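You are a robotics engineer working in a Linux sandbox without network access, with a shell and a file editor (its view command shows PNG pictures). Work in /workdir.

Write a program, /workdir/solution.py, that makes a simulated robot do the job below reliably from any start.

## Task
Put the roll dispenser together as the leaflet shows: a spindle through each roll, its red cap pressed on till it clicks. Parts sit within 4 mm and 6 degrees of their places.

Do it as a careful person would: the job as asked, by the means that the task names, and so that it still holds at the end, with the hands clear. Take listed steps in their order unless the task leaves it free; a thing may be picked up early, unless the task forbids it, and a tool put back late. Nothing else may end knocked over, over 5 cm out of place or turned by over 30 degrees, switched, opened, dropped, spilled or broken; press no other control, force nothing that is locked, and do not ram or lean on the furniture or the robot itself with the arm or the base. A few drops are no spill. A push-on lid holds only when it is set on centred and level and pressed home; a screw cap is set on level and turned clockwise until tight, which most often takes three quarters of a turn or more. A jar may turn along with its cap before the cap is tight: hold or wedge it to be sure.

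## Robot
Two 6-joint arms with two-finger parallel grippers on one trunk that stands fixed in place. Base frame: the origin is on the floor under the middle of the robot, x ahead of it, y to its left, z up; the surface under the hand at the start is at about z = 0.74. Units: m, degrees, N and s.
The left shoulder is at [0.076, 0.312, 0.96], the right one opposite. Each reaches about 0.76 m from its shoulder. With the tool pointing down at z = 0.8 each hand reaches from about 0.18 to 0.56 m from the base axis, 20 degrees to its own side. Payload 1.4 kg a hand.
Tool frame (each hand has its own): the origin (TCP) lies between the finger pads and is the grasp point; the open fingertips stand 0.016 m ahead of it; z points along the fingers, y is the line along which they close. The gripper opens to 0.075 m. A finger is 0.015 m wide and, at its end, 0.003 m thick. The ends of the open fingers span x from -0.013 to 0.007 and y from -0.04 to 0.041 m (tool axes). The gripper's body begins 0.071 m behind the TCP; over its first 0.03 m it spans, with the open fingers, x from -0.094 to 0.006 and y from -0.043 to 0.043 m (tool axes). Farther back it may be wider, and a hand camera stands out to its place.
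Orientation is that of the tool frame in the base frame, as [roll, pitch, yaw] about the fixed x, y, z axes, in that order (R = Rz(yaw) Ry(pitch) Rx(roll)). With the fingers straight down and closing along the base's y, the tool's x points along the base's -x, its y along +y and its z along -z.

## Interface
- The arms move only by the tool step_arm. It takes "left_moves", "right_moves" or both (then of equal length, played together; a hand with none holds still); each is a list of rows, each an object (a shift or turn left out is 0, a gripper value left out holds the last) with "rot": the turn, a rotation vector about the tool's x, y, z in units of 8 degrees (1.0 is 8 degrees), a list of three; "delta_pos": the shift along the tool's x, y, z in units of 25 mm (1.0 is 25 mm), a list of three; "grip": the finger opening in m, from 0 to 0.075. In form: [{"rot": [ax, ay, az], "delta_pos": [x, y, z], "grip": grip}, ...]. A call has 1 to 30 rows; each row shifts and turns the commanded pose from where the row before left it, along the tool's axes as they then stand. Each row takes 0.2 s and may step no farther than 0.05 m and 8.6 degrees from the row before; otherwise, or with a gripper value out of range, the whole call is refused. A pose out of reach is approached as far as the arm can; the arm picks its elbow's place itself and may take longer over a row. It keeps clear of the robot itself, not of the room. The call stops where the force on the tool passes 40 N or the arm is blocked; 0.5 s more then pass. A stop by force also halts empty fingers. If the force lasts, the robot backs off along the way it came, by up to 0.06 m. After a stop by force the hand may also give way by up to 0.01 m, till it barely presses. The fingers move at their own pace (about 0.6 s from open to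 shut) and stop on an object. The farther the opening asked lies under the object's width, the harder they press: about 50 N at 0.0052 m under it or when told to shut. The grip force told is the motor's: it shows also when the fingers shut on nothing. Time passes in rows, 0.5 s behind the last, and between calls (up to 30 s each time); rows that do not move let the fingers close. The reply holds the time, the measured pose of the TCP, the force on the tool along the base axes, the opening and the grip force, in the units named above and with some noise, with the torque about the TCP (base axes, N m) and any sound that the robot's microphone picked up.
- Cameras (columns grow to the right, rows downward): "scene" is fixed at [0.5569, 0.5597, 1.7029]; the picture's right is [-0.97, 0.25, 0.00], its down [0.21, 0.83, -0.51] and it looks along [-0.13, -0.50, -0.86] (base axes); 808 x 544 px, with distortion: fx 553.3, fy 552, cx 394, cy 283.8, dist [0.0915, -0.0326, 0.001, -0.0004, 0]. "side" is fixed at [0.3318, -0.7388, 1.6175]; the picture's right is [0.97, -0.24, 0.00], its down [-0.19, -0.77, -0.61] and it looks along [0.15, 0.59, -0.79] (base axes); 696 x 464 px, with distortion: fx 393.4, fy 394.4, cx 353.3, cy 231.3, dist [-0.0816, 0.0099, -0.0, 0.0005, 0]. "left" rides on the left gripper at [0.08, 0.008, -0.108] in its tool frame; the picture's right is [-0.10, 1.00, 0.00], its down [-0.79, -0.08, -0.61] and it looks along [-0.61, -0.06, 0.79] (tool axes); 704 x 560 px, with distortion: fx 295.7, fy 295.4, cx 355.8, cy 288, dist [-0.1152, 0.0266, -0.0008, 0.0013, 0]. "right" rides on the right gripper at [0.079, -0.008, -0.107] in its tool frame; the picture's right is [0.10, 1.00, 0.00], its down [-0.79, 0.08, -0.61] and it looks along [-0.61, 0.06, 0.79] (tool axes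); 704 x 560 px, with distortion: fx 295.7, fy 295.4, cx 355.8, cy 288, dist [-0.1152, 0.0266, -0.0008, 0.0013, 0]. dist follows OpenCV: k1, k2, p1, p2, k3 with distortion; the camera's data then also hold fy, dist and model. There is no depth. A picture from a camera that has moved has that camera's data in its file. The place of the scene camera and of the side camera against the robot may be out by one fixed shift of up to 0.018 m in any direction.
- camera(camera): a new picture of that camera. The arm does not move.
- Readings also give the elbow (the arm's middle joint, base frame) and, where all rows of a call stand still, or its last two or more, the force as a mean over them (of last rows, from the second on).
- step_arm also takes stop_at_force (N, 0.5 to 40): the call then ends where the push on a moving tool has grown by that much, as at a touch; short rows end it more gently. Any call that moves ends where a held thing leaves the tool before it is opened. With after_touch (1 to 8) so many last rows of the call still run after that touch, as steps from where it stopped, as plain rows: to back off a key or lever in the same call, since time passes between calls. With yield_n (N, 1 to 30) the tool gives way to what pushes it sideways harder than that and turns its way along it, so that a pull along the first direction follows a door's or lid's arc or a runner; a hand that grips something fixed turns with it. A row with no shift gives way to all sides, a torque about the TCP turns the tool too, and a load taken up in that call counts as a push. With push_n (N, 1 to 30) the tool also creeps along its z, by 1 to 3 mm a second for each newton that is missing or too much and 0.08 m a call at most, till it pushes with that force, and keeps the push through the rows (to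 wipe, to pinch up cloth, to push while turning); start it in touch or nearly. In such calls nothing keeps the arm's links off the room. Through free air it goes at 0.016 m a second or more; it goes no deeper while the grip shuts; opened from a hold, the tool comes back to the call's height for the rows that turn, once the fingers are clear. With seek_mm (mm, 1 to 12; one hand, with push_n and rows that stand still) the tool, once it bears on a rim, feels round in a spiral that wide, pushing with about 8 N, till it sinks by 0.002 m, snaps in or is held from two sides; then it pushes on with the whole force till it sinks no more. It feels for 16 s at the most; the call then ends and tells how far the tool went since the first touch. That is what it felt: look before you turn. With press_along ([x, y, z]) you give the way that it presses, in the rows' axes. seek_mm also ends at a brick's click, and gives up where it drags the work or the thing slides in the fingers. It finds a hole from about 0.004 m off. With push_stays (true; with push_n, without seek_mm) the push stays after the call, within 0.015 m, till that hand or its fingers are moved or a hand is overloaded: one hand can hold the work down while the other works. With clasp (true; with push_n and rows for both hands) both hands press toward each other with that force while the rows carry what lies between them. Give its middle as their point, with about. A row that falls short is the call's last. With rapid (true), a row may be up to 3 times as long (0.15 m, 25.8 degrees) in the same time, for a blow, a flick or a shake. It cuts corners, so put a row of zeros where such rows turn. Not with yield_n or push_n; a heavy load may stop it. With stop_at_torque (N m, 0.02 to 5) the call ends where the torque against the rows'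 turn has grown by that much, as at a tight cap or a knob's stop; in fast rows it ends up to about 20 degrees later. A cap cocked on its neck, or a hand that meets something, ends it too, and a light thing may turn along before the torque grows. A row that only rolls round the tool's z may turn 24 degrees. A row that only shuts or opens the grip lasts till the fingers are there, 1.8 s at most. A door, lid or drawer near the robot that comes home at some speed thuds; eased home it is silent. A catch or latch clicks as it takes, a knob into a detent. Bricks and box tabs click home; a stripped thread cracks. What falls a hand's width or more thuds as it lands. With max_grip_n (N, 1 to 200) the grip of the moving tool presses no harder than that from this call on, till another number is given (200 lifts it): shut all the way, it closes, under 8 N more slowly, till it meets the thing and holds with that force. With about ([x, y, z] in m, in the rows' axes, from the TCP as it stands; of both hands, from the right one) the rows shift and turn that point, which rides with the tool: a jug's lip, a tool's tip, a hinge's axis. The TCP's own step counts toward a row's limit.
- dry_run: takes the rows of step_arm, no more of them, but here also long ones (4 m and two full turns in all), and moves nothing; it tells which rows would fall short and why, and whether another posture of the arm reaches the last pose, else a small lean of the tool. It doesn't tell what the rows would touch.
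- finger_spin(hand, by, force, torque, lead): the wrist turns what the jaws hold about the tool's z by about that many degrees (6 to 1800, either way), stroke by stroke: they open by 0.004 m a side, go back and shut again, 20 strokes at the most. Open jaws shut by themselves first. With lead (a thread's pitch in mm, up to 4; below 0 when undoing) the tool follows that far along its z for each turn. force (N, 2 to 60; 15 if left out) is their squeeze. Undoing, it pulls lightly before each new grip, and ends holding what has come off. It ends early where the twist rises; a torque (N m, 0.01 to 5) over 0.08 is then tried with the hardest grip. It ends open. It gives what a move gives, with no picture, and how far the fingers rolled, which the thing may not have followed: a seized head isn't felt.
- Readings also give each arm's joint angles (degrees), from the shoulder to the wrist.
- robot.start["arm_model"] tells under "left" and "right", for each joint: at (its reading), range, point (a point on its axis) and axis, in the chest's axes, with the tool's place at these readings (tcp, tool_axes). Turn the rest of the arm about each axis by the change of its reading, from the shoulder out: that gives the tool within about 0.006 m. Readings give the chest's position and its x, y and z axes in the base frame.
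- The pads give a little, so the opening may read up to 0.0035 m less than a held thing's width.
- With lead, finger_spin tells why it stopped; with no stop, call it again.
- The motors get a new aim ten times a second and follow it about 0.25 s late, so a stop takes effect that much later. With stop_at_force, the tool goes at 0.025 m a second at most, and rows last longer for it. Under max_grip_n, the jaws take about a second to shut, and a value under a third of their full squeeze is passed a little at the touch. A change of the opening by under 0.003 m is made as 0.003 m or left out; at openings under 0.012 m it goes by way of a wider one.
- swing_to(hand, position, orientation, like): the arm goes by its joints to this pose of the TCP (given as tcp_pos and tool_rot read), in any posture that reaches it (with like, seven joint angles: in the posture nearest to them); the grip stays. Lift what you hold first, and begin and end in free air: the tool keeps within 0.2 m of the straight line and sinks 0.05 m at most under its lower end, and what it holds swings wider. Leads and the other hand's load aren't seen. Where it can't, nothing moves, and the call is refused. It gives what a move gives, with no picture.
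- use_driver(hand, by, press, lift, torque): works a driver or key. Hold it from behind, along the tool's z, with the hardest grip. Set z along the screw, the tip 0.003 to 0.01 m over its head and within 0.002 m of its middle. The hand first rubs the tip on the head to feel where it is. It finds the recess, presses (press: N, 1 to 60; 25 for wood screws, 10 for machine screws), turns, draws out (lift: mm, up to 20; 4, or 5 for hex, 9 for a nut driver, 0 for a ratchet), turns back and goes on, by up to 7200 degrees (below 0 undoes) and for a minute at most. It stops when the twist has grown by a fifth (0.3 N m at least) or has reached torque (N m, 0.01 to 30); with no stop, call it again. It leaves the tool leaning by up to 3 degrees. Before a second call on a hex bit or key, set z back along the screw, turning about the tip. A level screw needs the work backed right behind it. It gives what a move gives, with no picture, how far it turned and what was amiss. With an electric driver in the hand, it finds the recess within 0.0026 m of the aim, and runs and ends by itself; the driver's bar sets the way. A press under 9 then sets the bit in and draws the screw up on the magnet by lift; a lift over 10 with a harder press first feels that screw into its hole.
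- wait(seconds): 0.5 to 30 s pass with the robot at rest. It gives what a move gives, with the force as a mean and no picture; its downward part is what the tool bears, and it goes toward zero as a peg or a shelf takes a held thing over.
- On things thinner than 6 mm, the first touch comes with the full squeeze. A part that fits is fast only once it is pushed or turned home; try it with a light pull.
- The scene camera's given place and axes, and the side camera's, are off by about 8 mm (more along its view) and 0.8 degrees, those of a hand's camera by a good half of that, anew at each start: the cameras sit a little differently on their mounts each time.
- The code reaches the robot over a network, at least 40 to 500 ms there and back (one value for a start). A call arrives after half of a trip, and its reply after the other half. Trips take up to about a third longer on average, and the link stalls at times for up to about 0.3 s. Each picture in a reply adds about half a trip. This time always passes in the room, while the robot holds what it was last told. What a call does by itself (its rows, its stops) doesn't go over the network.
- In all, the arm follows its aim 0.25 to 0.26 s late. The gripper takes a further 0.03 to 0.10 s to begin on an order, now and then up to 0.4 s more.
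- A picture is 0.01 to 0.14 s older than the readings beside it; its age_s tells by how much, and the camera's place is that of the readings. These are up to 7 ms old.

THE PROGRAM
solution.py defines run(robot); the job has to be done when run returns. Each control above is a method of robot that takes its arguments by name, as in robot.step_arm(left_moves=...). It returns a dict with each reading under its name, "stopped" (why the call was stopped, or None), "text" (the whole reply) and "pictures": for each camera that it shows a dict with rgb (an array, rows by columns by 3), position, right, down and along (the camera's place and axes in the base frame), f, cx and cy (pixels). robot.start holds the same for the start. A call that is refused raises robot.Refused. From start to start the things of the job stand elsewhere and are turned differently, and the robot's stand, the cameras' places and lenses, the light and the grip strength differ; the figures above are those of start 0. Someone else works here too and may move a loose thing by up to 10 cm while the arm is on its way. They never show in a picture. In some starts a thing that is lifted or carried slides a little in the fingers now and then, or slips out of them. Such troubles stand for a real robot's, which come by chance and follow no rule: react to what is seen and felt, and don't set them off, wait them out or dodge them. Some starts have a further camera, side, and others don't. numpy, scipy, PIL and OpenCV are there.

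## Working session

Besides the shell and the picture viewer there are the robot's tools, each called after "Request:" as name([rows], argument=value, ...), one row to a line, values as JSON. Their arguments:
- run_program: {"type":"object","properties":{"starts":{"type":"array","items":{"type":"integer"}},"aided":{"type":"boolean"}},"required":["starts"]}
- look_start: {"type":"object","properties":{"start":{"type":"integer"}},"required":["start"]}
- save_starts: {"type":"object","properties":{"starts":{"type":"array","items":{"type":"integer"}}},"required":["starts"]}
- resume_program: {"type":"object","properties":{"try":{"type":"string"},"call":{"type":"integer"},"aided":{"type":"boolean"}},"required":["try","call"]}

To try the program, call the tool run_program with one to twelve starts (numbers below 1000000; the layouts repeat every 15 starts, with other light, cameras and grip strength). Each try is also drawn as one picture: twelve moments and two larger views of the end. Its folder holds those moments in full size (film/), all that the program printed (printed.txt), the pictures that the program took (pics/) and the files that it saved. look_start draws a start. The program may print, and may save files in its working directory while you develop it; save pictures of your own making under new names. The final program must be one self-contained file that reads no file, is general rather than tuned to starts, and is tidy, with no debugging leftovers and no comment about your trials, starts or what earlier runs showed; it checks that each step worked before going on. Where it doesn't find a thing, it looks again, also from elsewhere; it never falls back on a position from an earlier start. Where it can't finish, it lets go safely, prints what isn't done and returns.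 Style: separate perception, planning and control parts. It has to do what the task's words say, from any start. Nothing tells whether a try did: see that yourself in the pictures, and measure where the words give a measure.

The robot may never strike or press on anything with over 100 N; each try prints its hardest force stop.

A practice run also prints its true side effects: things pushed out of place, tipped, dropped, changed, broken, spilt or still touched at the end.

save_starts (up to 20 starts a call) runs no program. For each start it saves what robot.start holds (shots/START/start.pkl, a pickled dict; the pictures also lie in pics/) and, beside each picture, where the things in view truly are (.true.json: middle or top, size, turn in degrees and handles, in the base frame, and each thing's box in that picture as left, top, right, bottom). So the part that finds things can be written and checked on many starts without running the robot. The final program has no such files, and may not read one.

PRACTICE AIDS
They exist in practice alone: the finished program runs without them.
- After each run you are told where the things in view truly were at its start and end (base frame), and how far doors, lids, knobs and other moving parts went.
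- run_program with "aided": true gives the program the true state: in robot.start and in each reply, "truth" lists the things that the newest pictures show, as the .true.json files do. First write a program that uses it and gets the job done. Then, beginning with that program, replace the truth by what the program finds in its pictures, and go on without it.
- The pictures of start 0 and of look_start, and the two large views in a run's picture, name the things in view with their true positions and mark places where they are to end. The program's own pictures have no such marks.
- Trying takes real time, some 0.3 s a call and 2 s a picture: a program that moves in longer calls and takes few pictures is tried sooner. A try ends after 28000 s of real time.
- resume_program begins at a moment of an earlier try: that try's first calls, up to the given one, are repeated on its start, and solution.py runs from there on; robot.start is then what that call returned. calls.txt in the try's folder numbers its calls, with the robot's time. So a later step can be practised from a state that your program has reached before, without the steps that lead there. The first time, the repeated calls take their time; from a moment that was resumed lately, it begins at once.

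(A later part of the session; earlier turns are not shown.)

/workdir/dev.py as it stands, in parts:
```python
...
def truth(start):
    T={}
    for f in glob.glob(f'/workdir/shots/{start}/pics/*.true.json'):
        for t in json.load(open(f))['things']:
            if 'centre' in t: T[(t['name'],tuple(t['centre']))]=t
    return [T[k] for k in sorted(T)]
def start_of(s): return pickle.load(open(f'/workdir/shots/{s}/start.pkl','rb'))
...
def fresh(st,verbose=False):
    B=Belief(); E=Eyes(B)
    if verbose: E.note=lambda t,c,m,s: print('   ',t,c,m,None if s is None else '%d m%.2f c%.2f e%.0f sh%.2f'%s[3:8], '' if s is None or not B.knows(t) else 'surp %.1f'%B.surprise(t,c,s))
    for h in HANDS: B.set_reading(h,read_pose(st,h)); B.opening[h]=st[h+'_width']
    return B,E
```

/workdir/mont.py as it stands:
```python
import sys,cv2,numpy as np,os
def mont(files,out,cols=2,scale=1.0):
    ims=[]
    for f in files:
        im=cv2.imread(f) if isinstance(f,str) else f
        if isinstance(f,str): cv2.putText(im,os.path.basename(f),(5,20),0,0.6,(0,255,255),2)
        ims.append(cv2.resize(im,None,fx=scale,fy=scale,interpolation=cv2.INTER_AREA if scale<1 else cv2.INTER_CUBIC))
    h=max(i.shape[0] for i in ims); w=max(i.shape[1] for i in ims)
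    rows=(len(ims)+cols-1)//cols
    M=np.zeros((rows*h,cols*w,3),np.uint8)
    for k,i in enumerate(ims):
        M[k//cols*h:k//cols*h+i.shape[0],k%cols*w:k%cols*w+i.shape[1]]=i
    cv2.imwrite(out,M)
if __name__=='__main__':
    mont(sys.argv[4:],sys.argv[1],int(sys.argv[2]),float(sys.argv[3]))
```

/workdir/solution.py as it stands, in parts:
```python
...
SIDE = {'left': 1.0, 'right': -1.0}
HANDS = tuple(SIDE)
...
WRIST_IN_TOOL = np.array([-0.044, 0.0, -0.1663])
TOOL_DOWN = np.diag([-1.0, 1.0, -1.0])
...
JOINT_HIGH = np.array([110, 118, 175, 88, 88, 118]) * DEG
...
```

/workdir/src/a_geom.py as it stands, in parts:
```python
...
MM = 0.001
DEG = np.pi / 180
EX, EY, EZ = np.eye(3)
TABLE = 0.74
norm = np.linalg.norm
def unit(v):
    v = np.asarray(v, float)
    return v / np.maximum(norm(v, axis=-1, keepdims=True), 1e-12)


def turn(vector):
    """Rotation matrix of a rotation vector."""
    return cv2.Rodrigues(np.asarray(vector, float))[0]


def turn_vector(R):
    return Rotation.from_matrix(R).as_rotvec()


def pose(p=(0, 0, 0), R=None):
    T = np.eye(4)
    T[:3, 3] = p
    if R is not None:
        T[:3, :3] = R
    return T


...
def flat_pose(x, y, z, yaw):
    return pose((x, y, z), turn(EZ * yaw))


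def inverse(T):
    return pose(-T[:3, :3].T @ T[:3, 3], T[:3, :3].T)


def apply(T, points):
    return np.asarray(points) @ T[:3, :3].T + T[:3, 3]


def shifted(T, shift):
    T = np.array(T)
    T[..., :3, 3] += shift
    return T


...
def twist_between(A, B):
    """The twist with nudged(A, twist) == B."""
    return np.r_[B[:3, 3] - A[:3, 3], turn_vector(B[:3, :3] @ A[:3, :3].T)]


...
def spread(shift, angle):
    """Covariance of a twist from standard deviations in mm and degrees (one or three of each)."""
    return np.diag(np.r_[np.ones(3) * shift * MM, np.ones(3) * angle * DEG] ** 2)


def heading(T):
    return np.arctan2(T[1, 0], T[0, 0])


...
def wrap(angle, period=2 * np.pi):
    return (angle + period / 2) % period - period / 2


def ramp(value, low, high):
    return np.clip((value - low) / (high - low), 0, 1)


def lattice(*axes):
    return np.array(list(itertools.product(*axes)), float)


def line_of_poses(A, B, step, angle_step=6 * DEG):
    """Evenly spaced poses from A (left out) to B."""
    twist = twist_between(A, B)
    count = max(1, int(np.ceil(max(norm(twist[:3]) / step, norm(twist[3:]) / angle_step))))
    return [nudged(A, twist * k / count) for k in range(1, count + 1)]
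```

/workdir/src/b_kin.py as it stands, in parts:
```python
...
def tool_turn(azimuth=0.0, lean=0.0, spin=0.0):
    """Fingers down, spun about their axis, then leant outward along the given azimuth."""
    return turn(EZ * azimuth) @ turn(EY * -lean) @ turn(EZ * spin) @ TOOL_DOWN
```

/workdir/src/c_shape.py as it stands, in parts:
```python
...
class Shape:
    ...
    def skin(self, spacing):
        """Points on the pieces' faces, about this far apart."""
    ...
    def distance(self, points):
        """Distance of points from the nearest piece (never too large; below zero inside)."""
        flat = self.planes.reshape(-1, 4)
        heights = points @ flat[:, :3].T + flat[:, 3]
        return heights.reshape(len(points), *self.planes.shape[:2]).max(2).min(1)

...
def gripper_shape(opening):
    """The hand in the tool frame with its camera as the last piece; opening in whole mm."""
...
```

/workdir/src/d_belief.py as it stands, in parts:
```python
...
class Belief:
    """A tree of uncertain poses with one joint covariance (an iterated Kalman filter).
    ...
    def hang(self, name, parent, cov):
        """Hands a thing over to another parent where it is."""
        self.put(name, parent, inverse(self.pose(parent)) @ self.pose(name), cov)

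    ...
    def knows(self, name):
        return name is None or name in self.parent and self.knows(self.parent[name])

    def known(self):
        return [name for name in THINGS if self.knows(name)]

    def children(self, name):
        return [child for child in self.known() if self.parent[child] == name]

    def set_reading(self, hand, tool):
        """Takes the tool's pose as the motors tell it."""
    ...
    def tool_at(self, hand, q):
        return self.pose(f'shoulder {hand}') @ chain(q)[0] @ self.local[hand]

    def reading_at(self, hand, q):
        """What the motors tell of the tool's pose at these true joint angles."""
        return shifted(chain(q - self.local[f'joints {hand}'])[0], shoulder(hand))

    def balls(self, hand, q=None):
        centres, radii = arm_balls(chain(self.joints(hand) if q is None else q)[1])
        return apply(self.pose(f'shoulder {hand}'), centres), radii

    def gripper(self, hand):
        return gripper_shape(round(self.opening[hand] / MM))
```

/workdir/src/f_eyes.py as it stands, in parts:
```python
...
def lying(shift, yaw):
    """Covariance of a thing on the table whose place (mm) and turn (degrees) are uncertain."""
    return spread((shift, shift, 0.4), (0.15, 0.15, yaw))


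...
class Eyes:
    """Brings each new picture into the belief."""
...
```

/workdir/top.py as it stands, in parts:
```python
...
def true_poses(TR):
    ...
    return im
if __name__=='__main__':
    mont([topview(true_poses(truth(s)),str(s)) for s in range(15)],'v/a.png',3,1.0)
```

View /workdir/v/a.png

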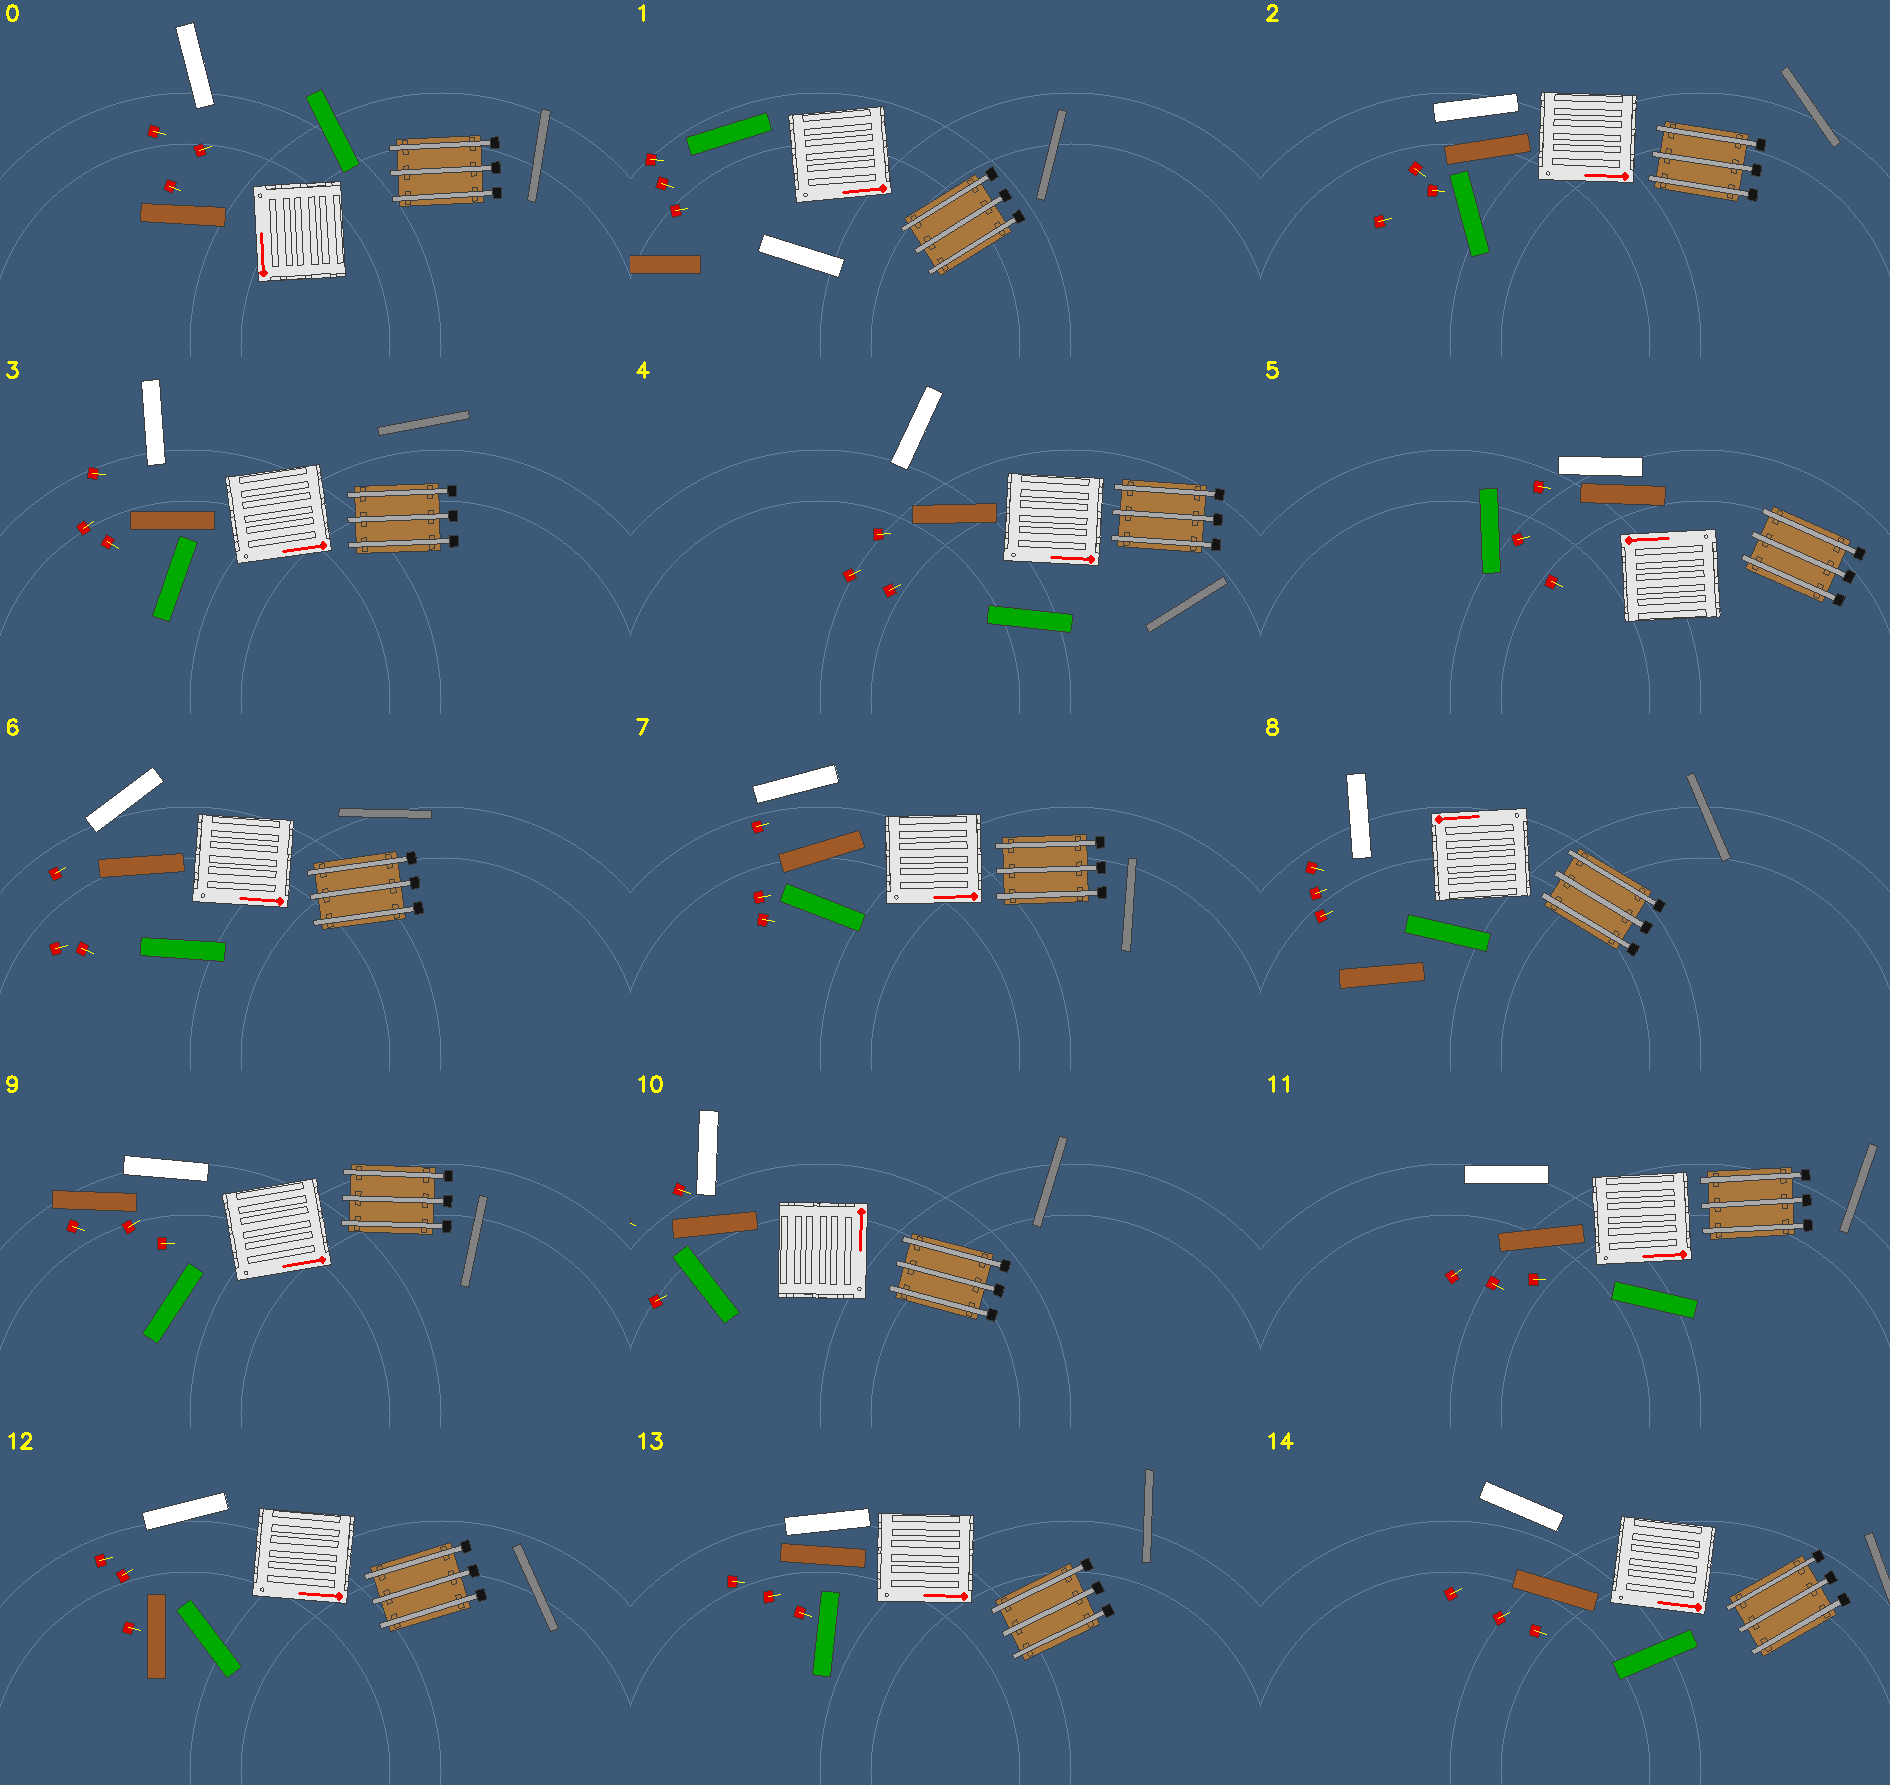

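```bash
cd /workdir; cat > src/g_plan.py <<'EOF'
# ======================================================================================
# Planning: clearance and ways through the air
# ======================================================================================
FAR = 0.03


@functools.lru_cache(maxsize=None)
def hand_skin(opening):
    """Points on the hand and the margin that each keeps: none at the fingertips, more farther back."""
    shape = gripper_shape(opening)
    fine, coarse = shape.skin(5 * MM), shape.skin(16 * MM)
    points = np.vstack([fine[fine[:, 2] > -0.03], coarse[coarse[:, 2] <= -0.03]])
    points = points[shape.distance(points) > -1 * MM]
    margins = 0.007 * ramp(-points[:, 2], 0.0, 0.07)
    return np.vstack([points, WRIST_IN_TOOL]), np.r_[margins, 0.055]


@functools.lru_cache(maxsize=None)
def thing_skin(shape):
    return shape.skin(10 * MM)


class Space:
    """The table, the known things and the other arm, as obstacles for one hand."""

    def __init__(self, belief, hand, skip=(), other_arm=True):
        self.belief, self.hand = belief, hand
        self.solids = [(belief.shapes[name], belief.pose(name), 0.015 if name == 'leaflet' else 0.0)
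                       for name in belief.known() if name not in skip and belief.parent[name] != hand]
        self.balls = belief.balls(OTHER[hand]) if other_arm else None
        if other_arm:
            self.solids.append((belief.gripper(OTHER[hand]), belief.pose(OTHER[hand]), 0.008))

    def gaps(self, poses, points, margins=0.0, table=True):
        """For each pose, how far the points that ride on it stay from everything (FAR at most)."""
        poses = np.reshape(poses, (-1, 4, 4))
        world = points @ poses[:, :3, :3].transpose(0, 2, 1) + poses[:, None, :3, 3]
        margins = np.broadcast_to(margins, world.shape[:2])
        gaps = np.minimum((world[..., 2] - TABLE - margins).min(1), FAR) if table else np.full(len(poses), FAR)
        low, high = (world - margins[..., None]).min(1) - FAR, (world + margins[..., None]).max(1) + FAR
        for shape, T, margin in self.solids:
            box = apply(T, lattice(*zip(shape.low - margin, shape.high + margin)))
            close = np.flatnonzero((gaps > -0.005) & ((low < box.max(0)) & (high > box.min(0))).all(1))
            local, pad = apply(inverse(T), world[close]), margins[close] + margin
            near = np.maximum(shape.low - local, local - shape.high).max(2) - pad < gaps[close, None]
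            np.minimum.at(gaps, close[np.nonzero(near)[0]], shape.distance(local[near]) - pad[near])
        for centre, radius in zip(*self.balls) if self.balls else ():
            close = ((low < centre + radius) & (high > centre - radius)).all(1)
            apart = norm(world[close] - centre, axis=2) - margins[close] - radius - 0.01
            gaps[close] = np.minimum(gaps[close], apart.min(1))
        return gaps

    def hand_gaps(self, tools, opening, table=True):
        return self.gaps(tools, *hand_skin(2 * round(opening / MM / 2)), table)

    def moving_gaps(self, tools, opening):
        """The same for the hand together with what it holds."""
        gaps = self.hand_gaps(tools, opening)
        for load in self.belief.children(self.hand):
            places = np.asarray(tools) @ self.belief.local[load]
            gaps = np.minimum(gaps, self.gaps(places, thing_skin(self.belief.shapes[load])))
        return gaps


def joint_line(a, b, step=4 * DEG):
    return np.linspace(a, b, int(np.abs((b - a) * (1.3, 1.3, 1, 1, 1, 0.7)).max() / step) + 2)[1:]


def plan_way(belief, hand, goal, opening):
    """Joint angles to go through toward the goal, over the things; None if there is no clear way."""
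    space, start = Space(belief, hand), belief.joints(hand)

    def gaps(joints):
        return space.moving_gaps([belief.tool_at(hand, q) for q in joints], opening)

    def raised(q, angle):
        q = q + np.array([0, -1.2, 0.2, 1, 0, 0]) * angle * DEG
        q[3] = min(q[3], JOINT_HIGH[3] - 3 * DEG + belief.local[f'joints {hand}'][3])
        return q
    ends, best = gaps([start, goal]), (-np.inf, None)
    for up, down in sorted(itertools.product((0, 6, 14, 26), repeat=2), key=sum):
        corners = [start] + [raised(q, angle) for q, angle in ((start, up), (goal, down)) if angle] + [goal]
        way = np.vstack([joint_line(a, b) for a, b in zip(corners, corners[1:])])
        steps = np.arange(len(way))
        needed = np.minimum(np.minimum(ends[0] + 2 * MM * steps, ends[1] + 2 * MM * steps[::-1]) - 3 * MM, 0.025)
        found = gaps(way)
        if (found >= needed).all():
            return corners[1:]
        if (found >= np.minimum(needed, 0.008)).all() and (found - needed).min() > best[0]:
            best = (found - needed).min(), corners[1:]
    return best[1]


# ======================================================================================
# Planning: grasps
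# ======================================================================================
def grasp_pose(along, pitch, flip, depth):
    """The tool in the frame of a long thing that it takes from above; the pitch leans it toward +x."""
    R = turn(EY * pitch) @ turn(EZ * np.pi * flip) @ TOOL_DOWN
    return pose(EX * along - R[:, 2] * depth, R)


def backed(tool, distance):
    """The tool drawn back, partly upward and partly along its fingers."""
    return shifted(tool, unit(EZ - tool[..., :3, 2]) * distance * np.ones(tool.shape[:-2] + (1,)))
EOF
python3 - <<'EOF'
import re
s=open('/workdir/src/a_geom.py').read()
s=s.replace("""    T = np.array(T)
    T[..., :3, 3] += shift""","""    T = np.array(T)
    T[..., :3, 3] += shift""")
open('/workdir/src/a_geom.py','w').write(s)
EOF
cat > src/h_arms.py <<'EOF'
# ======================================================================================
# Control
# ======================================================================================
class Trouble(Exception):
    """A step didn't work; the message says what was seen or felt."""


class Arms:
    """Moves the tools to where they truly are to be, and keeps the belief's readings fresh."""
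    ROW_TIME, ROW_TURN = 0.2, 8 * DEG

    def __init__(self, robot, belief):
        self.robot, self.belief = robot, belief
        self.take(robot.start)

    def take(self, reply):
        self.reply = reply
        for hand in HANDS:
            self.belief.set_reading(hand, self.reading(hand))
            self.belief.opening[hand] = reply[f'{hand}_width']
        return reply

    def reading(self, hand):
        R = Rotation.from_euler('xyz', self.reply[f'{hand}_tool_rot'], degrees=True).as_matrix()
        return pose(self.reply[f'{hand}_tcp_pos'], R)

    def force(self, hand):
        return np.array(self.reply[f'{hand}_wrist_force'])

    def rows(self, hand, joints, speed):
        """Rows that lead through these true joint angles, along straight lines of the joints."""
        belief, rows = self.belief, []
        way = np.vstack([belief.joints(hand), *joints])
        way = np.vstack([way[0], *(joint_line(a, b, 2 * DEG) for a, b in zip(way, way[1:]))])
        poses = [belief.reading_at(hand, q) for q in way]
        twists = np.array([twist_between(a, b) for a, b in zip(poses, poses[1:])])
        shares = np.maximum(norm(twists[:, :3], axis=1) / (speed * self.ROW_TIME),
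                            norm(twists[:, 3:], axis=1) / (self.ROW_TURN * min(1, speed / 0.15)))
        clock = np.r_[0, np.cumsum(shares + 1e-9)]
        ticks = np.linspace(0, clock[-1], int(clock[-1]) + 2)
        poses = [belief.reading_at(hand, q) for q in np.transpose([np.interp(ticks, clock, q) for q in way.T])]
        for a, b in zip(poses, poses[1:]):
            step = inverse(a) @ b
            rows.append({'rot': list(turn_vector(step[:3, :3]) / self.ROW_TURN), 'delta_pos': list(step[:3, 3] / 0.025)})
        return rows

    def play(self, rows, **options):
        """Plays the rows of one or both hands; returns why they were stopped, if they were."""
        count = max(map(len, rows.values()))
        for first in range(0, count, 30):
            moves = {f'{hand}_moves': (own + [{}] * (count - len(own)))[first:first + 30] for hand, own in rows.items()}
            if self.take(self.robot.step_arm(**moves, **options))['stopped']:
                break
        return self.reply['stopped']

    def joints_for(self, hand, tools):
        joints, room = self.belief.joints_for(hand, tools)
        if np.min(room) < -1.5 * DEG:
            raise Trouble(f'the {hand} hand cannot reach there')
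        return joints

    def travel(self, hand, tool, opening=None):
        """Goes through the air to the tool's pose, over whatever stands in the way."""
        wide = max(self.belief.opening[hand], opening or 0)
        way = plan_way(self.belief, hand, self.joints_for(hand, tool), wide)
        if way is None:
            raise Trouble(f'the {hand} hand has no clear way')
        rows = self.rows(hand, way, 0.22)
        if opening is not None:
            rows[0]['grip'] = opening
        if self.play({hand: rows}):
            raise Trouble(f'the {hand} hand was stopped on its way: {self.reply["stopped"]}')

    def line(self, hand, *tools, speed=0.08, **options):
        """Goes along straight lines through the poses."""
        corners = [self.belief.pose(hand), *tools]
        poses = [T for a, b in zip(corners, corners[1:]) for T in line_of_poses(a, b, 0.01)]
        return self.play({hand: self.rows(hand, self.joints_for(hand, poses), speed)}, **options)

    def miss(self, hand, tool, lever=0.06):
        """How far the tool is from a pose; a turn counts as the shift that it gives at the lever's end."""
        twist = twist_between(self.belief.pose(hand), tool)
        return np.hypot(norm(twist[:3]), lever * norm(twist[3:]))

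    def settle(self, hand, tool, tolerance=1.2 * MM, lever=0.06):
        """Works off what the soft joints fall short by."""
        for _ in range(3):
            if self.miss(hand, tool, lever) < tolerance:
                break
            self.line(hand, tool)

    def grip(self, hand, opening, force=200):
        self.play({hand: [{'grip': opening}]}, max_grip_n=force)
        return self.belief.opening[hand]
EOF
cat > build.py <<'EOF'
import sys,glob
files=sorted(glob.glob('/workdir/src/[a-w]_*.py'))+['/workdir/src/'+a for a in sys.argv[1:]]
open('/workdir/solution.py','w').write('\n\n'.join(open(f).read().strip('\n')+'\n' for f in files))
compile(open('/workdir/solution.py').read(),'solution.py','exec')
EOF
cat > t3.py <<'EOF'
exec(open('top.py').read().split("if __name__")[0])
t=time.time(); print(len(hand_skin(60)[0]),time.time()-t)
st=start_of(7); B,E=fresh(st)
for n,T in true_poses(truth(7)).items(): B.put(n,None,T,lying(1,1))
S=Space(B,'right'); F=B.pose('frame')
tools=[F@pose((.109,0,.045),turn(EZ*np.pi/2))@grasp_pose(0,p*DEG,f,0) for f in (0,1) for p in range(-40,41,10)]
t=time.time(); print(S.hand_gaps(tools,.03)/MM,time.time()-t); print(B.joints_for('right',tools)[1]/DEG)
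t=time.time(); w=plan_way(B,'right',B.joints_for('right',backed(tools[2],.07))[0],.03); print(np.array(w)/DEG,time.time()-t)
print(st['arm_model']['right'])
EOF
python3 t3.py
```

```text
670 0.18913602828979492
[ 8.    8.    8.35  8.87  8.86  8.    6.    4.94 -7.54  0.43  6.    7.    8.    8.86  8.87  8.64  8.52  8.  ] 0.20307469367980957
[ 33.07  26.18  17.25   2.18  -7.    -7.   -10.48 -17.89 -25.21 -36.65 -35.13 -34.68 -35.12 -36.3  -38.06 -40.3  -42.91 -45.8 ]
[[ 25.89  50.84  60.02  50.87  -8.28 -23.56]] 0.010992050170898438
{'at': [34.53, 21.94, 0.0, 82.05, 75.67, 90.33, 34.28], 'range': [[-148.0, 173.0], [-88.0, 118.0], [0.0, 0.0], [2.0, 175.0], [-88.0, 88.0], [2.0, 178.0], [-118.0, 118.0]], 'point': [[0.06, -0.3, -0.0409], [0.0765, -0.2886, 0.0], [0.0765, -0.2886, 0.0], [0.1577, -0.2327, 0.2449], [0.3655, -0.0897, 0.2439], [0.3984, -0.0671, 0.1701], [0.3662, -0.0895, 0.1346]], 'axis': [[0.0, 0.0, 1.0], [-0.5669, 0.8238, 0.0], [0.0, 0.0, 0.0], [-0.5669, 0.8238, 0.0], [-0.5669, 0.8238, 0.0], [-0.8238, -0.5669, -0.0059], [0.0082, -0.0015, -1.0]], 'slides': [False, False, False, False, False, False, False], 'tcp': [0.3233, -0.0899, 0.0032], 'tool_axes': [[-1.0, -0.0045, -0.0082], [-0.0045, 1.0, -0.0015], [0.0082, -0.0015, -1.0]]}
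```

```bash
cd /workdir; head -8 runs/004_start2/calls.txt | cut -c1-200; cat > src/x_dev.py <<'EOF'
import pickle, time, os
np.set_printoptions(precision=1, suppress=True, linewidth=200)
TW = np.array([MM]*3+[DEG]*3)
KIND={'dispenser frame':['frame'],'spindle rest':['rest'],'food bag refill':['green roll'],'cling film refill':['white roll'],'baking paper refill':['brown roll'],'guide bar':['bar'],'spindle':list(SPINDLES),'end cap':list(CAPS)}
class Recorder:
    def __init__(self, robot):
        self.robot, self.start, self.Refused, self.calls = robot, robot.start, robot.Refused, 0
        self.file = open('log.pkl', 'wb'); pickle.dump(('start', {}, robot.start), self.file); self.truth = robot.start.get('truth')
    def __getattr__(self, name):
        def call(**kw):
            r = getattr(self.robot, name)(**kw); self.calls += 1
            pickle.dump((name, kw, r), self.file); self.file.flush()
            if name == 'camera': self.truth = r.get('truth')
            return r
        return call
def compare(B, TR, names=THINGS):
    out = []
    for n in names:
        if not B.knows(n): out.append(n+':-'); continue
        T = B.pose(n); c = [t for t in TR or [] if n in KIND.get(t['name'], [])]
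        if not c: continue
        t = min(c, key=lambda t: norm(t['centre'][:2]-T[:2, 3])); yaw = t['yaw']-(90 if n in SPINDLES+CAPS else 0)
        d = (apply(T, (0, 0, .029 if n == 'frame' else .012 if n == 'rest' else 0))-t['centre'])/MM
        out.append('%s:%d,%d,%d/%d' % (n.replace('spindle ', 's').replace(' roll', '').replace('ap ', ''), *d.round(), wrap(heading(T)/DEG-yaw, 180 if n in ROLLS+('bar', 'rest') else 360)))
    return ' '.join(out)
class Lab:
    def __init__(self, robot, saved=None):
        self.robot = Recorder(robot)
        self.B = Belief(); self.E = Eyes(self.B)
        if saved:
            b, e = pickle.load(open(saved, 'rb')); self.B.__dict__.update(b); self.E.__dict__.update(e)
        self.A = Arms(self.robot, self.B)
    def save(self, tag):
        pickle.dump(({k: v for k, v in self.B.__dict__.items() if k != 'shapes'}, {k: v for k, v in self.E.__dict__.items() if k != 'belief'}), open(tag+'.pkl', 'wb'))
        print('SAVED', tag, 'after call', self.robot.calls, 't', self.A.reply['time'])
    def begin(self):
        for c in ('scene', 'side', 'right', 'left'):
            self.E.see(c, self.robot.start['pictures'][c], self.A.reading(c) if c in HANDS else None)
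        print('start', compare(self.B, self.robot.truth))
    def look(self, c, names=None):
        p = self.robot.camera(camera=c)['pictures'][c]
        seen = self.E.see(c, p, self.A.reading(c) if c in HANDS else None)
        print('  look', c, self.robot.calls, compare(self.B, self.robot.truth, names or sorted(seen)), '' if names is None else [n for n in names if n not in seen] or '')
        return seen
    def true(self, *kinds):
        for t in self.robot.truth or []:
            if any(k in t['name'] for k in kinds): print('    true', t['name'], t['centre'], t['yaw'], t['tilt'], t['foot_top_z'])
    def say(self, tag, h, goal=None):
        r = self.A.reply
        print(tag, h, 't%.1f' % r['time'], 'F', r[h+'_wrist_force'], 'M', r[h+'_ft_torque'], 'w%.1f' % (r[h+'_width']/MM), r[h+'_finger_force'], '' if goal is None else twist_between(goal, self.B.pose(h))/TW, r['stopped'] or '', *[(k, r[k]) for k in r if not k.startswith(('left_', 'right_', 'chest')) and k not in ('time', 'text', 'stopped', 'pictures', 'truth', 'arm_model')])
EOF
cat > src/x_e1.py <<'EOF'
def run(robot):
    L = Lab(robot); B, A = L.B, L.A
    L.begin()
    for h in HANDS:
        s = SIDE[h]
        for p, R in (((0.36, 0.36*s, 0.95), tool_turn(0, 10*DEG)), ((0.40, 0.12*s, 0.93), tool_turn(-25*s*DEG, 20*DEG, 50*s*DEG))):
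            if h == 'left' and p[1] < .2: A.travel('right', pose((0.27, -0.4, 0.97), TOOL_DOWN))
            A.travel(h, pose(p, R)); L.look(h)
        if h == 'left': A.travel(h, pose((0.27, 0.4, 0.97), TOOL_DOWN))
    L.save('survey')
    h = 'right'
    G = pose((.109, -0.003, .040), turn(EZ*np.pi/2)) @ grasp_pose(0, -25*DEG, 0, 0)
    A.travel(h, backed(B.pose('frame') @ G, .07), 0.03); L.look(h)
    A.line(h, backed(B.pose('frame') @ G, .045)); A.settle(h, backed(B.pose('frame') @ G, .045)); L.look(h)
    T = B.pose('frame') @ G
    A.line(h, T, speed=.05); L.say('down', h, T); A.settle(h, T); L.say('settled', h, T)
    L.save('atframe')
    A.grip(h, 0.0); L.say('shut', h, T)
    B.hang('frame', h, spread(1.5, 2))
    A.line(h, shifted(T, EZ*.03), speed=.04); L.say('lift', h, shifted(T, EZ*.03))
    L.look('scene', ['frame']); L.true('frame')
    A.line(h, shifted(T, EZ*.06), speed=.04); L.say('lift', h, shifted(T, EZ*.06))
    L.look(h, ['frame']); L.true('frame'); L.look('side', ['frame'])
    print('frame in hand', twist_between(inverse(G), B.local['frame'])/TW)
    T = flat_pose(.41, .03, TABLE, -90*DEG) @ G
    A.line(h, shifted(T, EZ*.06)); L.say('over', h, shifted(T, EZ*.06)); L.look(h, ['frame']); L.true('frame')
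    A.line(h, T, speed=.04); L.say('put', h, T)
    A.grip(h, .03); L.say('open', h, T)
    F = B.pose('frame'); B.put('frame', None, flat_pose(*F[:2, 3], TABLE, heading(F)), lying(4, 3))
    A.line(h, backed(T, .08)); L.look(h); L.true('frame')
    L.save('moved')
EOF
python3 build.py x_dev.py x_e1.py
```

```text
1 2.1 s step_arm
2 3.2 s wait
3 3.2 s camera
4 4.3 s step_arm
5 5.4 s wait
6 5.5 s camera
7 6.5 s step_arm
8 7.6 s wait
```

Request:
run_program(starts=[7], aided=true)

```text
start 7: the program ran to its end; ended at 66 s after 30 calls; force stops 0; side effects: none; picture: runs/005_start7/film.png
truly, at the start (base frame, m): dispenser frame middle [0.534, 0.027, 0.769], turned -89.0 degrees; baking paper refill middle [0.553, 0.294, 0.762], turned -73.0 degrees; cling film refill middle [0.713, 0.355, 0.762], turned 105.0 degrees; food bag refill middle [0.419, 0.291, 0.762], turned -111.0 degrees; spindle middle [0.45, -0.252, 0.761], turned 2.0 degrees; spindle middle [0.51, -0.25, 0.761], turned 2.0 degrees; spindle middle [0.57, -0.248, 0.761], turned 2.0 degrees; guide bar middle [0.426, -0.439, 0.751], turned -4.0 degrees; end cap middle [0.39, 0.435, 0.754], turned -7.0 degrees; end cap middle [0.443, 0.444, 0.754], turned 10.0 degrees; end cap middle [0.611, 0.448, 0.754], turned 16.0 degrees; spindle rest middle [0.509, -0.239, 0.752], turned -88.0 degrees
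truly, at the end (base frame, m): dispenser frame middle [0.414, 0.04, 0.769], turned -89.0 degrees; baking paper refill middle [0.553, 0.294, 0.762], turned -73.0 degrees; cling film refill middle [0.713, 0.355, 0.762], turned 105.0 degrees; food bag refill middle [0.419, 0.291, 0.762], turned -111.0 degrees; spindle middle [0.45, -0.252, 0.761], turned 2.0 degrees; spindle middle [0.51, -0.25, 0.761], turned 2.0 degrees; spindle middle [0.57, -0.248, 0.761], turned 2.0 degrees; guide bar middle [0.426, -0.439, 0.751], turned -4.0 degrees; end cap middle [0.39, 0.435, 0.754], turned -7.0 degrees; end cap middle [0.443, 0.444, 0.754], turned 10.0 degrees; end cap middle [0.611, 0.448, 0.754], turned 16.0 degrees; spindle rest middle [0.509, -0.239, 0.752], turned -88.0 degrees; leaflet middle [0.813, -0.044, 0.873], turned -79.0 degrees
/178 frame:8,-4,0/0 green:10,-2,0/0 rest:6,-4,0/0 s1:5,-5,0/0 s2:4,-3,0/0 s3:5,-4,0/0 
  look right 8 bar:-1,-6,0/0 brown:9,-8,0/-1 frame:5,-7,0/0 rest:1,-7,1/0 s1:1,-8,0/0 s2:0,-6,0/0 s3:0,-7,0/0 
  look right 10 bar:-2,-7,0/0 brown:9,-8,0/-1 frame:5,-7,0/0 rest:1,-8,1/0 s1:1,-8,-1/0 s2:0,-7,0/0 s3:0,-7,0/0 
SAVED survey after call 10 t 29.8
  look right 12 brown:9,-7,0/-1 frame:5,-7,0/0 s3:1,-7,0/0 
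  look right 14 brown:9,-7,0/-1 frame:5,-7,0/0 rest:2,-8,1/0 s3:1,-7,0/0 
down right t38.6 F [-3.2, -1.1, 1.1] M [-0.02, 0.02, 0.0] w30.2 0.0 [-1.8 -0.7  0.3 -0.4 -0.1  0.2]  ("right joints allow a turn about the tool's z of", [90.0, -140.0])
settled right t41.4 F [1.6, 1.2, 0.8] M [0.0, 0.02, 0.02] w30.2 0.1 [-1.2 -0.5 -1.9 -0.2  0.2  0.2]  ("right joints allow a turn about the tool's z of", [90.0, -140.0])
SAVED atframe after call 18 t 41.4
shut right t42.5 F [-2.6, -1.2, 0.4] M [0.14, -0.18, -0.03] w7.8 59.3 [-1.  -0.7 -1.   0.1  0.4  0.1]  ("right joints allow a turn about the tool's z of", [90.0, -140.0])
lift right t44.1 F [0.3, 0.2, -11.3] M [-0.77, -0.14, -0.13] w7.8 58.9 [-10.3 -10.5 -12.7  -3.1   2.    0.1]  ("right joints allow a turn about the tool's z of", [90.0, -150.0])
  look scene 21 frame:5,-7,3/-1 
    true dispenser frame [0.523, 0.015, 0.776] -88.0 4 [0.739, 0.814]
lift right t47.6 F [6.4, 2.5, -11.1] M [-1.09, -0.01, -0.05] w8.1 59.2 [ -6.3 -11.5  -1.5  -3.    1.7   0.6]  ("right joints allow a turn about the tool's z of", [90.0, -150.0])
  look right 23 frame:5,-6,7/0 
    true dispenser frame [0.526, 0.014, 0.814] -88.0 6 [0.774, 0.854]
  look side 24 frame:5,-5,6/0 
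frame in hand [-2.  -0.1  3.1  1.5 -2.3 -0.4]
over right t57.1 F [3.0, 2.3, -11.8] M [-1.18, 0.07, 0.07] w8.4 59.1 [-3.4 -1.7 -6.2 -1.1  0.9  1. ]  ("right joints allow a turn about the tool's z of", [80.0, -160.0])
  look right 26 frame:6,-4,2/0 
    true dispenser frame [0.401, 0.031, 0.814] -89.0 4 [0.775, 0.852]
put right t63.1 F [-0.4, -0.8, -7.6] M [-0.85, 0.26, 0.05] w8.1 58.9 [ 5.4  6.2  5.1  0.4 -0.5 -0.4]  ("right joints allow a turn about the tool's z of", [80.0, -160.0])
open right t64.2 F [-0.1, -1.5, -1.2] M [-0.12, 0.04, -0.01] w30.2 1.3 [12.1 16.   9.4  3.5 -2.1 -1.7]  ("right joints allow a turn about the tool's z of", [80.0, -160.0])
  look right 30 brown:10,-3,0/-1 c1:13,-3,0/-172 frame:7,-2,0/0 green:10,-1,0/0 rest:4,-4,1/0 s1:23,-16,-11/-3 s2:3,-3,0/0 
    true dispenser frame [0.414, 0.04, 0.769] -89.0 0 [0.74, 0.798]
SAVED moved after call 30 t 66.0
```

View /workdir/runs/005_start7/film.png

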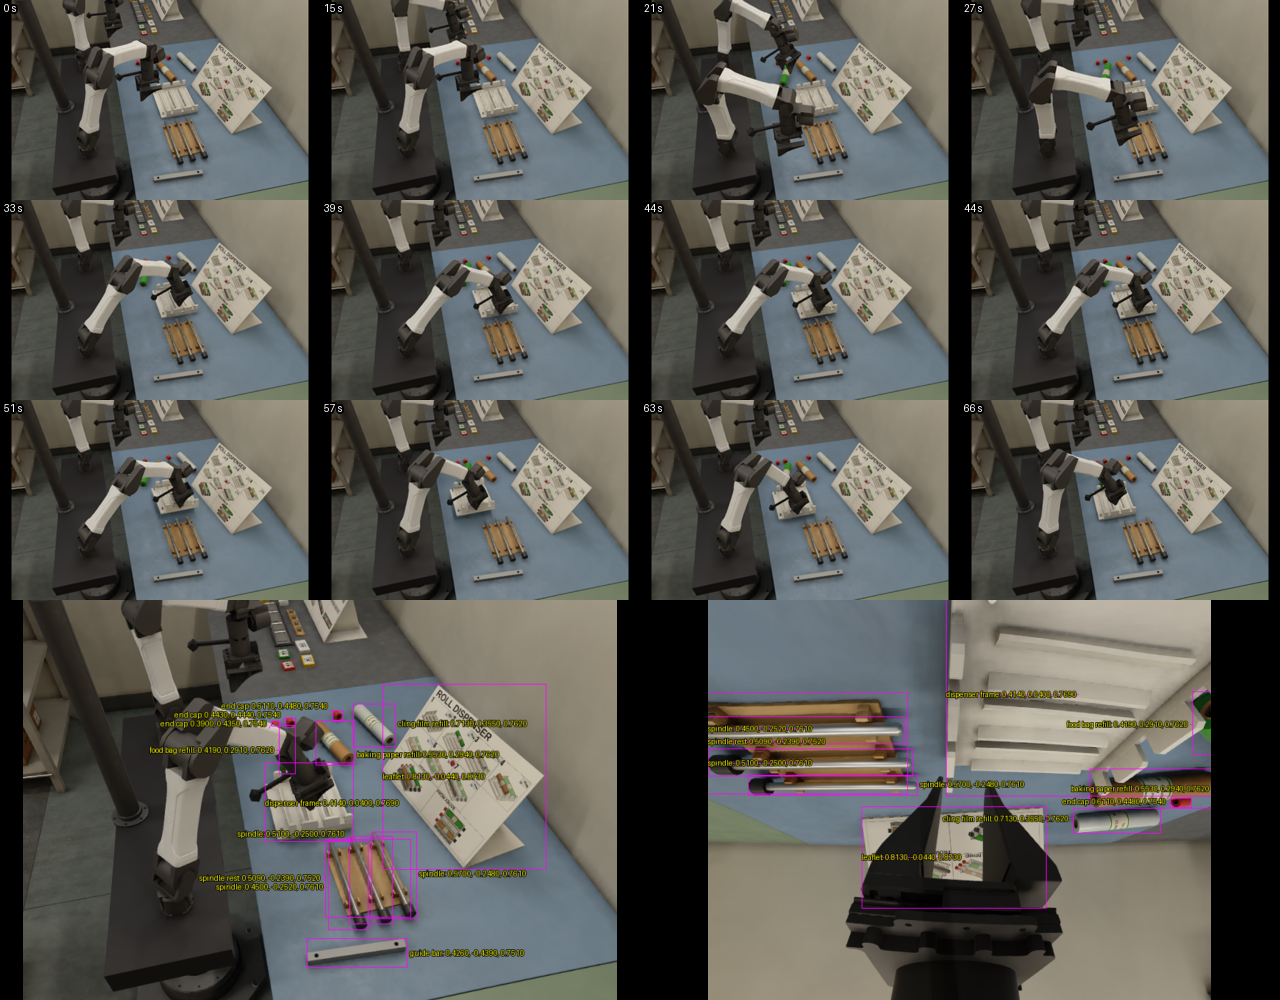

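```bash
cd /workdir; head -5 runs/005_start7/printed.txt; cat runs/005_start7/calls.txt | tr '\n' ';'; ls -la --time-style=full-iso runs/005_start7 runs/005_start7/pics | cut -c24-; python3 -c "
import pickle
f=open('runs/005_start7/log.pkl','rb'); L=[]
while 1:
    try: L.append(pickle.load(f))
    except EOFError: break
print(L[20][2]['text'][:2500])"
```

```text
start frame:4,-2,0/0 rest:2,-2,0/0 green:6,0,0/0 white:7,-2,0/0 brown:7,-2,0/0 s1:2,-2,0/0 s2:1,-1,0/0 s3:1,-2,0/0 bar:1,-2,0/0 c1:8,-2,0/-174 c2:7,-2,0/-177 c3:7,-1,0/178
  look left 2 brown:11,-4,0/-1 c1:12,-3,0/-175 c2:11,-2,0/-178 c3:12,-1,0/178 frame:8,-3,0/0 green:10,-1,0/0 rest:5,-4,0/0 s1:5,-4,0/0 s2:4,-3,0/0 s3:4,-3,0/0 
  look left 5 brown:11,-4,0/-1 c2:12,-3,0/-178 c3:12,-2,0/178 frame:8,-4,0/0 green:10,-2,0/0 rest:6,-4,0/0 s1:5,-5,0/0 s2:4,-3,0/0 s3:5,-4,0/0 
  look right 8 bar:-1,-6,0/0 brown:9,-8,0/-1 frame:5,-7,0/0 rest:1,-7,1/0 s1:1,-8,0/0 s2:0,-6,0/0 s3:0,-7,0/0 
  look right 10 bar:-2,-7,0/0 brown:9,-8,0/-1 frame:5,-7,0/0 rest:1,-8,1/0 s1:1,-8,-1/0 s2:0,-7,0/0 s3:0,-7,0/0 
1 15.4 s step_arm;2 15.7 s camera;3 19.4 s step_arm;4 21.4 s step_arm;5 21.6 s camera;6 25.2 s step_arm;7 26.6 s step_arm;8 26.8 s camera;9 29.8 s step_arm;10 30.0 s camera;11 32.5 s step_arm;12 32.8 s camera;13 35.2 s step_arm;14 35.5 s camera;15 38.6 s step_arm;16 39.5 s step_arm;17 40.5 s step_arm;18 41.4 s step_arm;19 42.5 s step_arm;20 44.1 s step_arm;21 44.4 s camera;22 47.6 s step_arm;23 47.9 s camera;24 51.4 s camera;25 57.1 s step_arm;26 57.3 s camera;27 63.1 s step_arm;28 64.2 s step_arm;29 66.0 s step_arm;30 66.2 s camera;

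t     4096 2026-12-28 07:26:38.468711070 +0000 .
t     4096 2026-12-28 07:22:54.440703349 +0000 ..
t   157722 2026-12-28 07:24:32.275076209 +0000 atframe.pkl
t      539 1970-01-01 00:00:00.000000000 +0000 calls.txt
t     4096 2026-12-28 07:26:38.420711068 +0000 film
t  1351353 1970-01-01 00:00:00.000000000 +0000 film.png
t 17697168 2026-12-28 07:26:07.296709996 +0000 log.pkl
t   157719 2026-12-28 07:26:10.704305153 +0000 moved.pkl
t     4096 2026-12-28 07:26:07.226271811 +0000 pics
t     2889 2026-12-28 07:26:10.704710113 +0000 printed.txt
t    63663 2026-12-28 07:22:54.446388553 +0000 solution.py
t   157722 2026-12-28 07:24:05.952705814 +0000 survey.pkl



t   4096 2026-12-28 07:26:07.226271811 +0000 .
t   4096 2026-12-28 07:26:38.468711070 +0000 ..
t    277 1970-01-01 00:00:00.000000000 +0000 000_left.json
t 466735 1970-01-01 00:00:00.000000000 +0000 000_left.png
t    278 1970-01-01 00:00:00.000000000 +0000 000_right.json
t 556104 1970-01-01 00:00:00.000000000 +0000 000_right.png
t    277 1970-01-01 00:00:00.000000000 +0000 000_scene.json
t 591115 1970-01-01 00:00:00.000000000 +0000 000_scene.png
t    272 1970-01-01 00:00:00.000000000 +0000 000_side.json
t 472171 1970-01-01 00:00:00.000000000 +0000 000_side.png
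t    278 1970-01-01 00:00:00.000000000 +0000 003_left.json
t 462953 1970-01-01 00:00:00.000000000 +0000 003_left.png
t    276 1970-01-01 00:00:00.000000000 +0000 007_left.json
t 502100 1970-01-01 00:00:00.000000000 +0000 007_left.png
t    277 1970-01-01 00:00:00.000000000 +0000 011_right.json
t 557618 1970-01-01 00:00:00.000000000 +0000 011_right.png
t    277 1970-01-01 00:00:00.000000000 +0000 013_right.json
t 571029 1970-01-01 00:00:00.000000000 +0000 013_right.png
t    277 1970-01-01 00:00:00.000000000 +0000 016_right.json
t 553640 1970-01-01 00:00:00.000000000 +0000 016_right.png
t    276 1970-01-01 00:00:00.000000000 +0000 018_right.json
t 554430 1970-01-01 00:00:00.000000000 +0000 018_right.png
t    277 1970-01-01 00:00:00.000000000 +0000 027_scene.json
t 592169 1970-01-01 00:00:00.000000000 +0000 027_scene.png
t    279 1970-01-01 00:00:00.000000000 +0000 029_right.json
t 555511 1970-01-01 00:00:00.000000000 +0000 029_right.png
t    273 1970-01-01 00:00:00.000000000 +0000 030_side.json
t 474328 1970-01-01 00:00:00.000000000 +0000 030_side.png
t    277 1970-01-01 00:00:00.000000000 +0000 034_right.json
t 552258 1970-01-01 00:00:00.000000000 +0000 034_right.png
t    277 1970-01-01 00:00:00.000000000 +0000 039_right.json
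t 552973 1970-01-01 00:00:00.000000000 +0000 039_right.png
time: 44.1
left_tcp_pos: [0.2612, 0.3954, 0.965]
left_tool_rot: [-178.6, -1.2, 178.9]
left_wrist_force: [0.4, 0.6, 0.3]
left_ft_torque: [0.0, -0.01, 0.02]
left_width: 0.0751
left_finger_force: 0.0
left_joint angles: [-21.6, -0.3, 0.0, 108.5, 73.4, 89.2, -22.7]
left_elbow: [0.0769, 0.307, 1.224]
right_tcp_pos: [0.5251, -0.0889, 0.7991]
right_tool_rot: [-179.8, 23.8, 179.6]
right_wrist_force: [0.3, 0.2, -11.3]
right_ft_torque: [-0.77, -0.14, -0.13]
right_width: 0.0078
right_finger_force: 58.9
right_joint angles: [25.8, 50.6, 0.0, 74.0, 33.9, 100.4, 24.2]
right_elbow: [0.2621, -0.2029, 1.1279]
right joints allow a turn about the tool's z of: [90.0, -150.0]
chest position: [0.0002, 0.0, 0.96]
chest axes: [[1.0, 0.0, -0.0002], [0.0, 1.0, 0.0], [0.0002, 0.0, 1.0]]
```

```bash
cd /workdir; cat >> dev.py <<'EOF'
def load_log(path):
    f=open(path if path.endswith('.pkl') else glob.glob(f'/workdir/runs/{path}*')[0]+'/log.pkl','rb'); L=[]
    while 1:
        try: L.append(pickle.load(f))
        except EOFError: return L
def load_state(path):
    B=Belief(); E=Eyes(B); b,e=pickle.load(open(path,'rb')); B.__dict__.update(b); E.__dict__.update(e); return B,E
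EOF
python3 - <<'EOF'
exec(open('/workdir/dev.py').read())
import os; os.chdir('/workdir')
L=load_log('005')
mont([L[k][2]['pictures'][c]['rgb'][:,:,::-1].copy() for k,c in ((2,'left'),(5,'left'),(14,'right'),(23,'right'))],'v/a.png',2,1.3)
EOF
```

```text
(no output)
```

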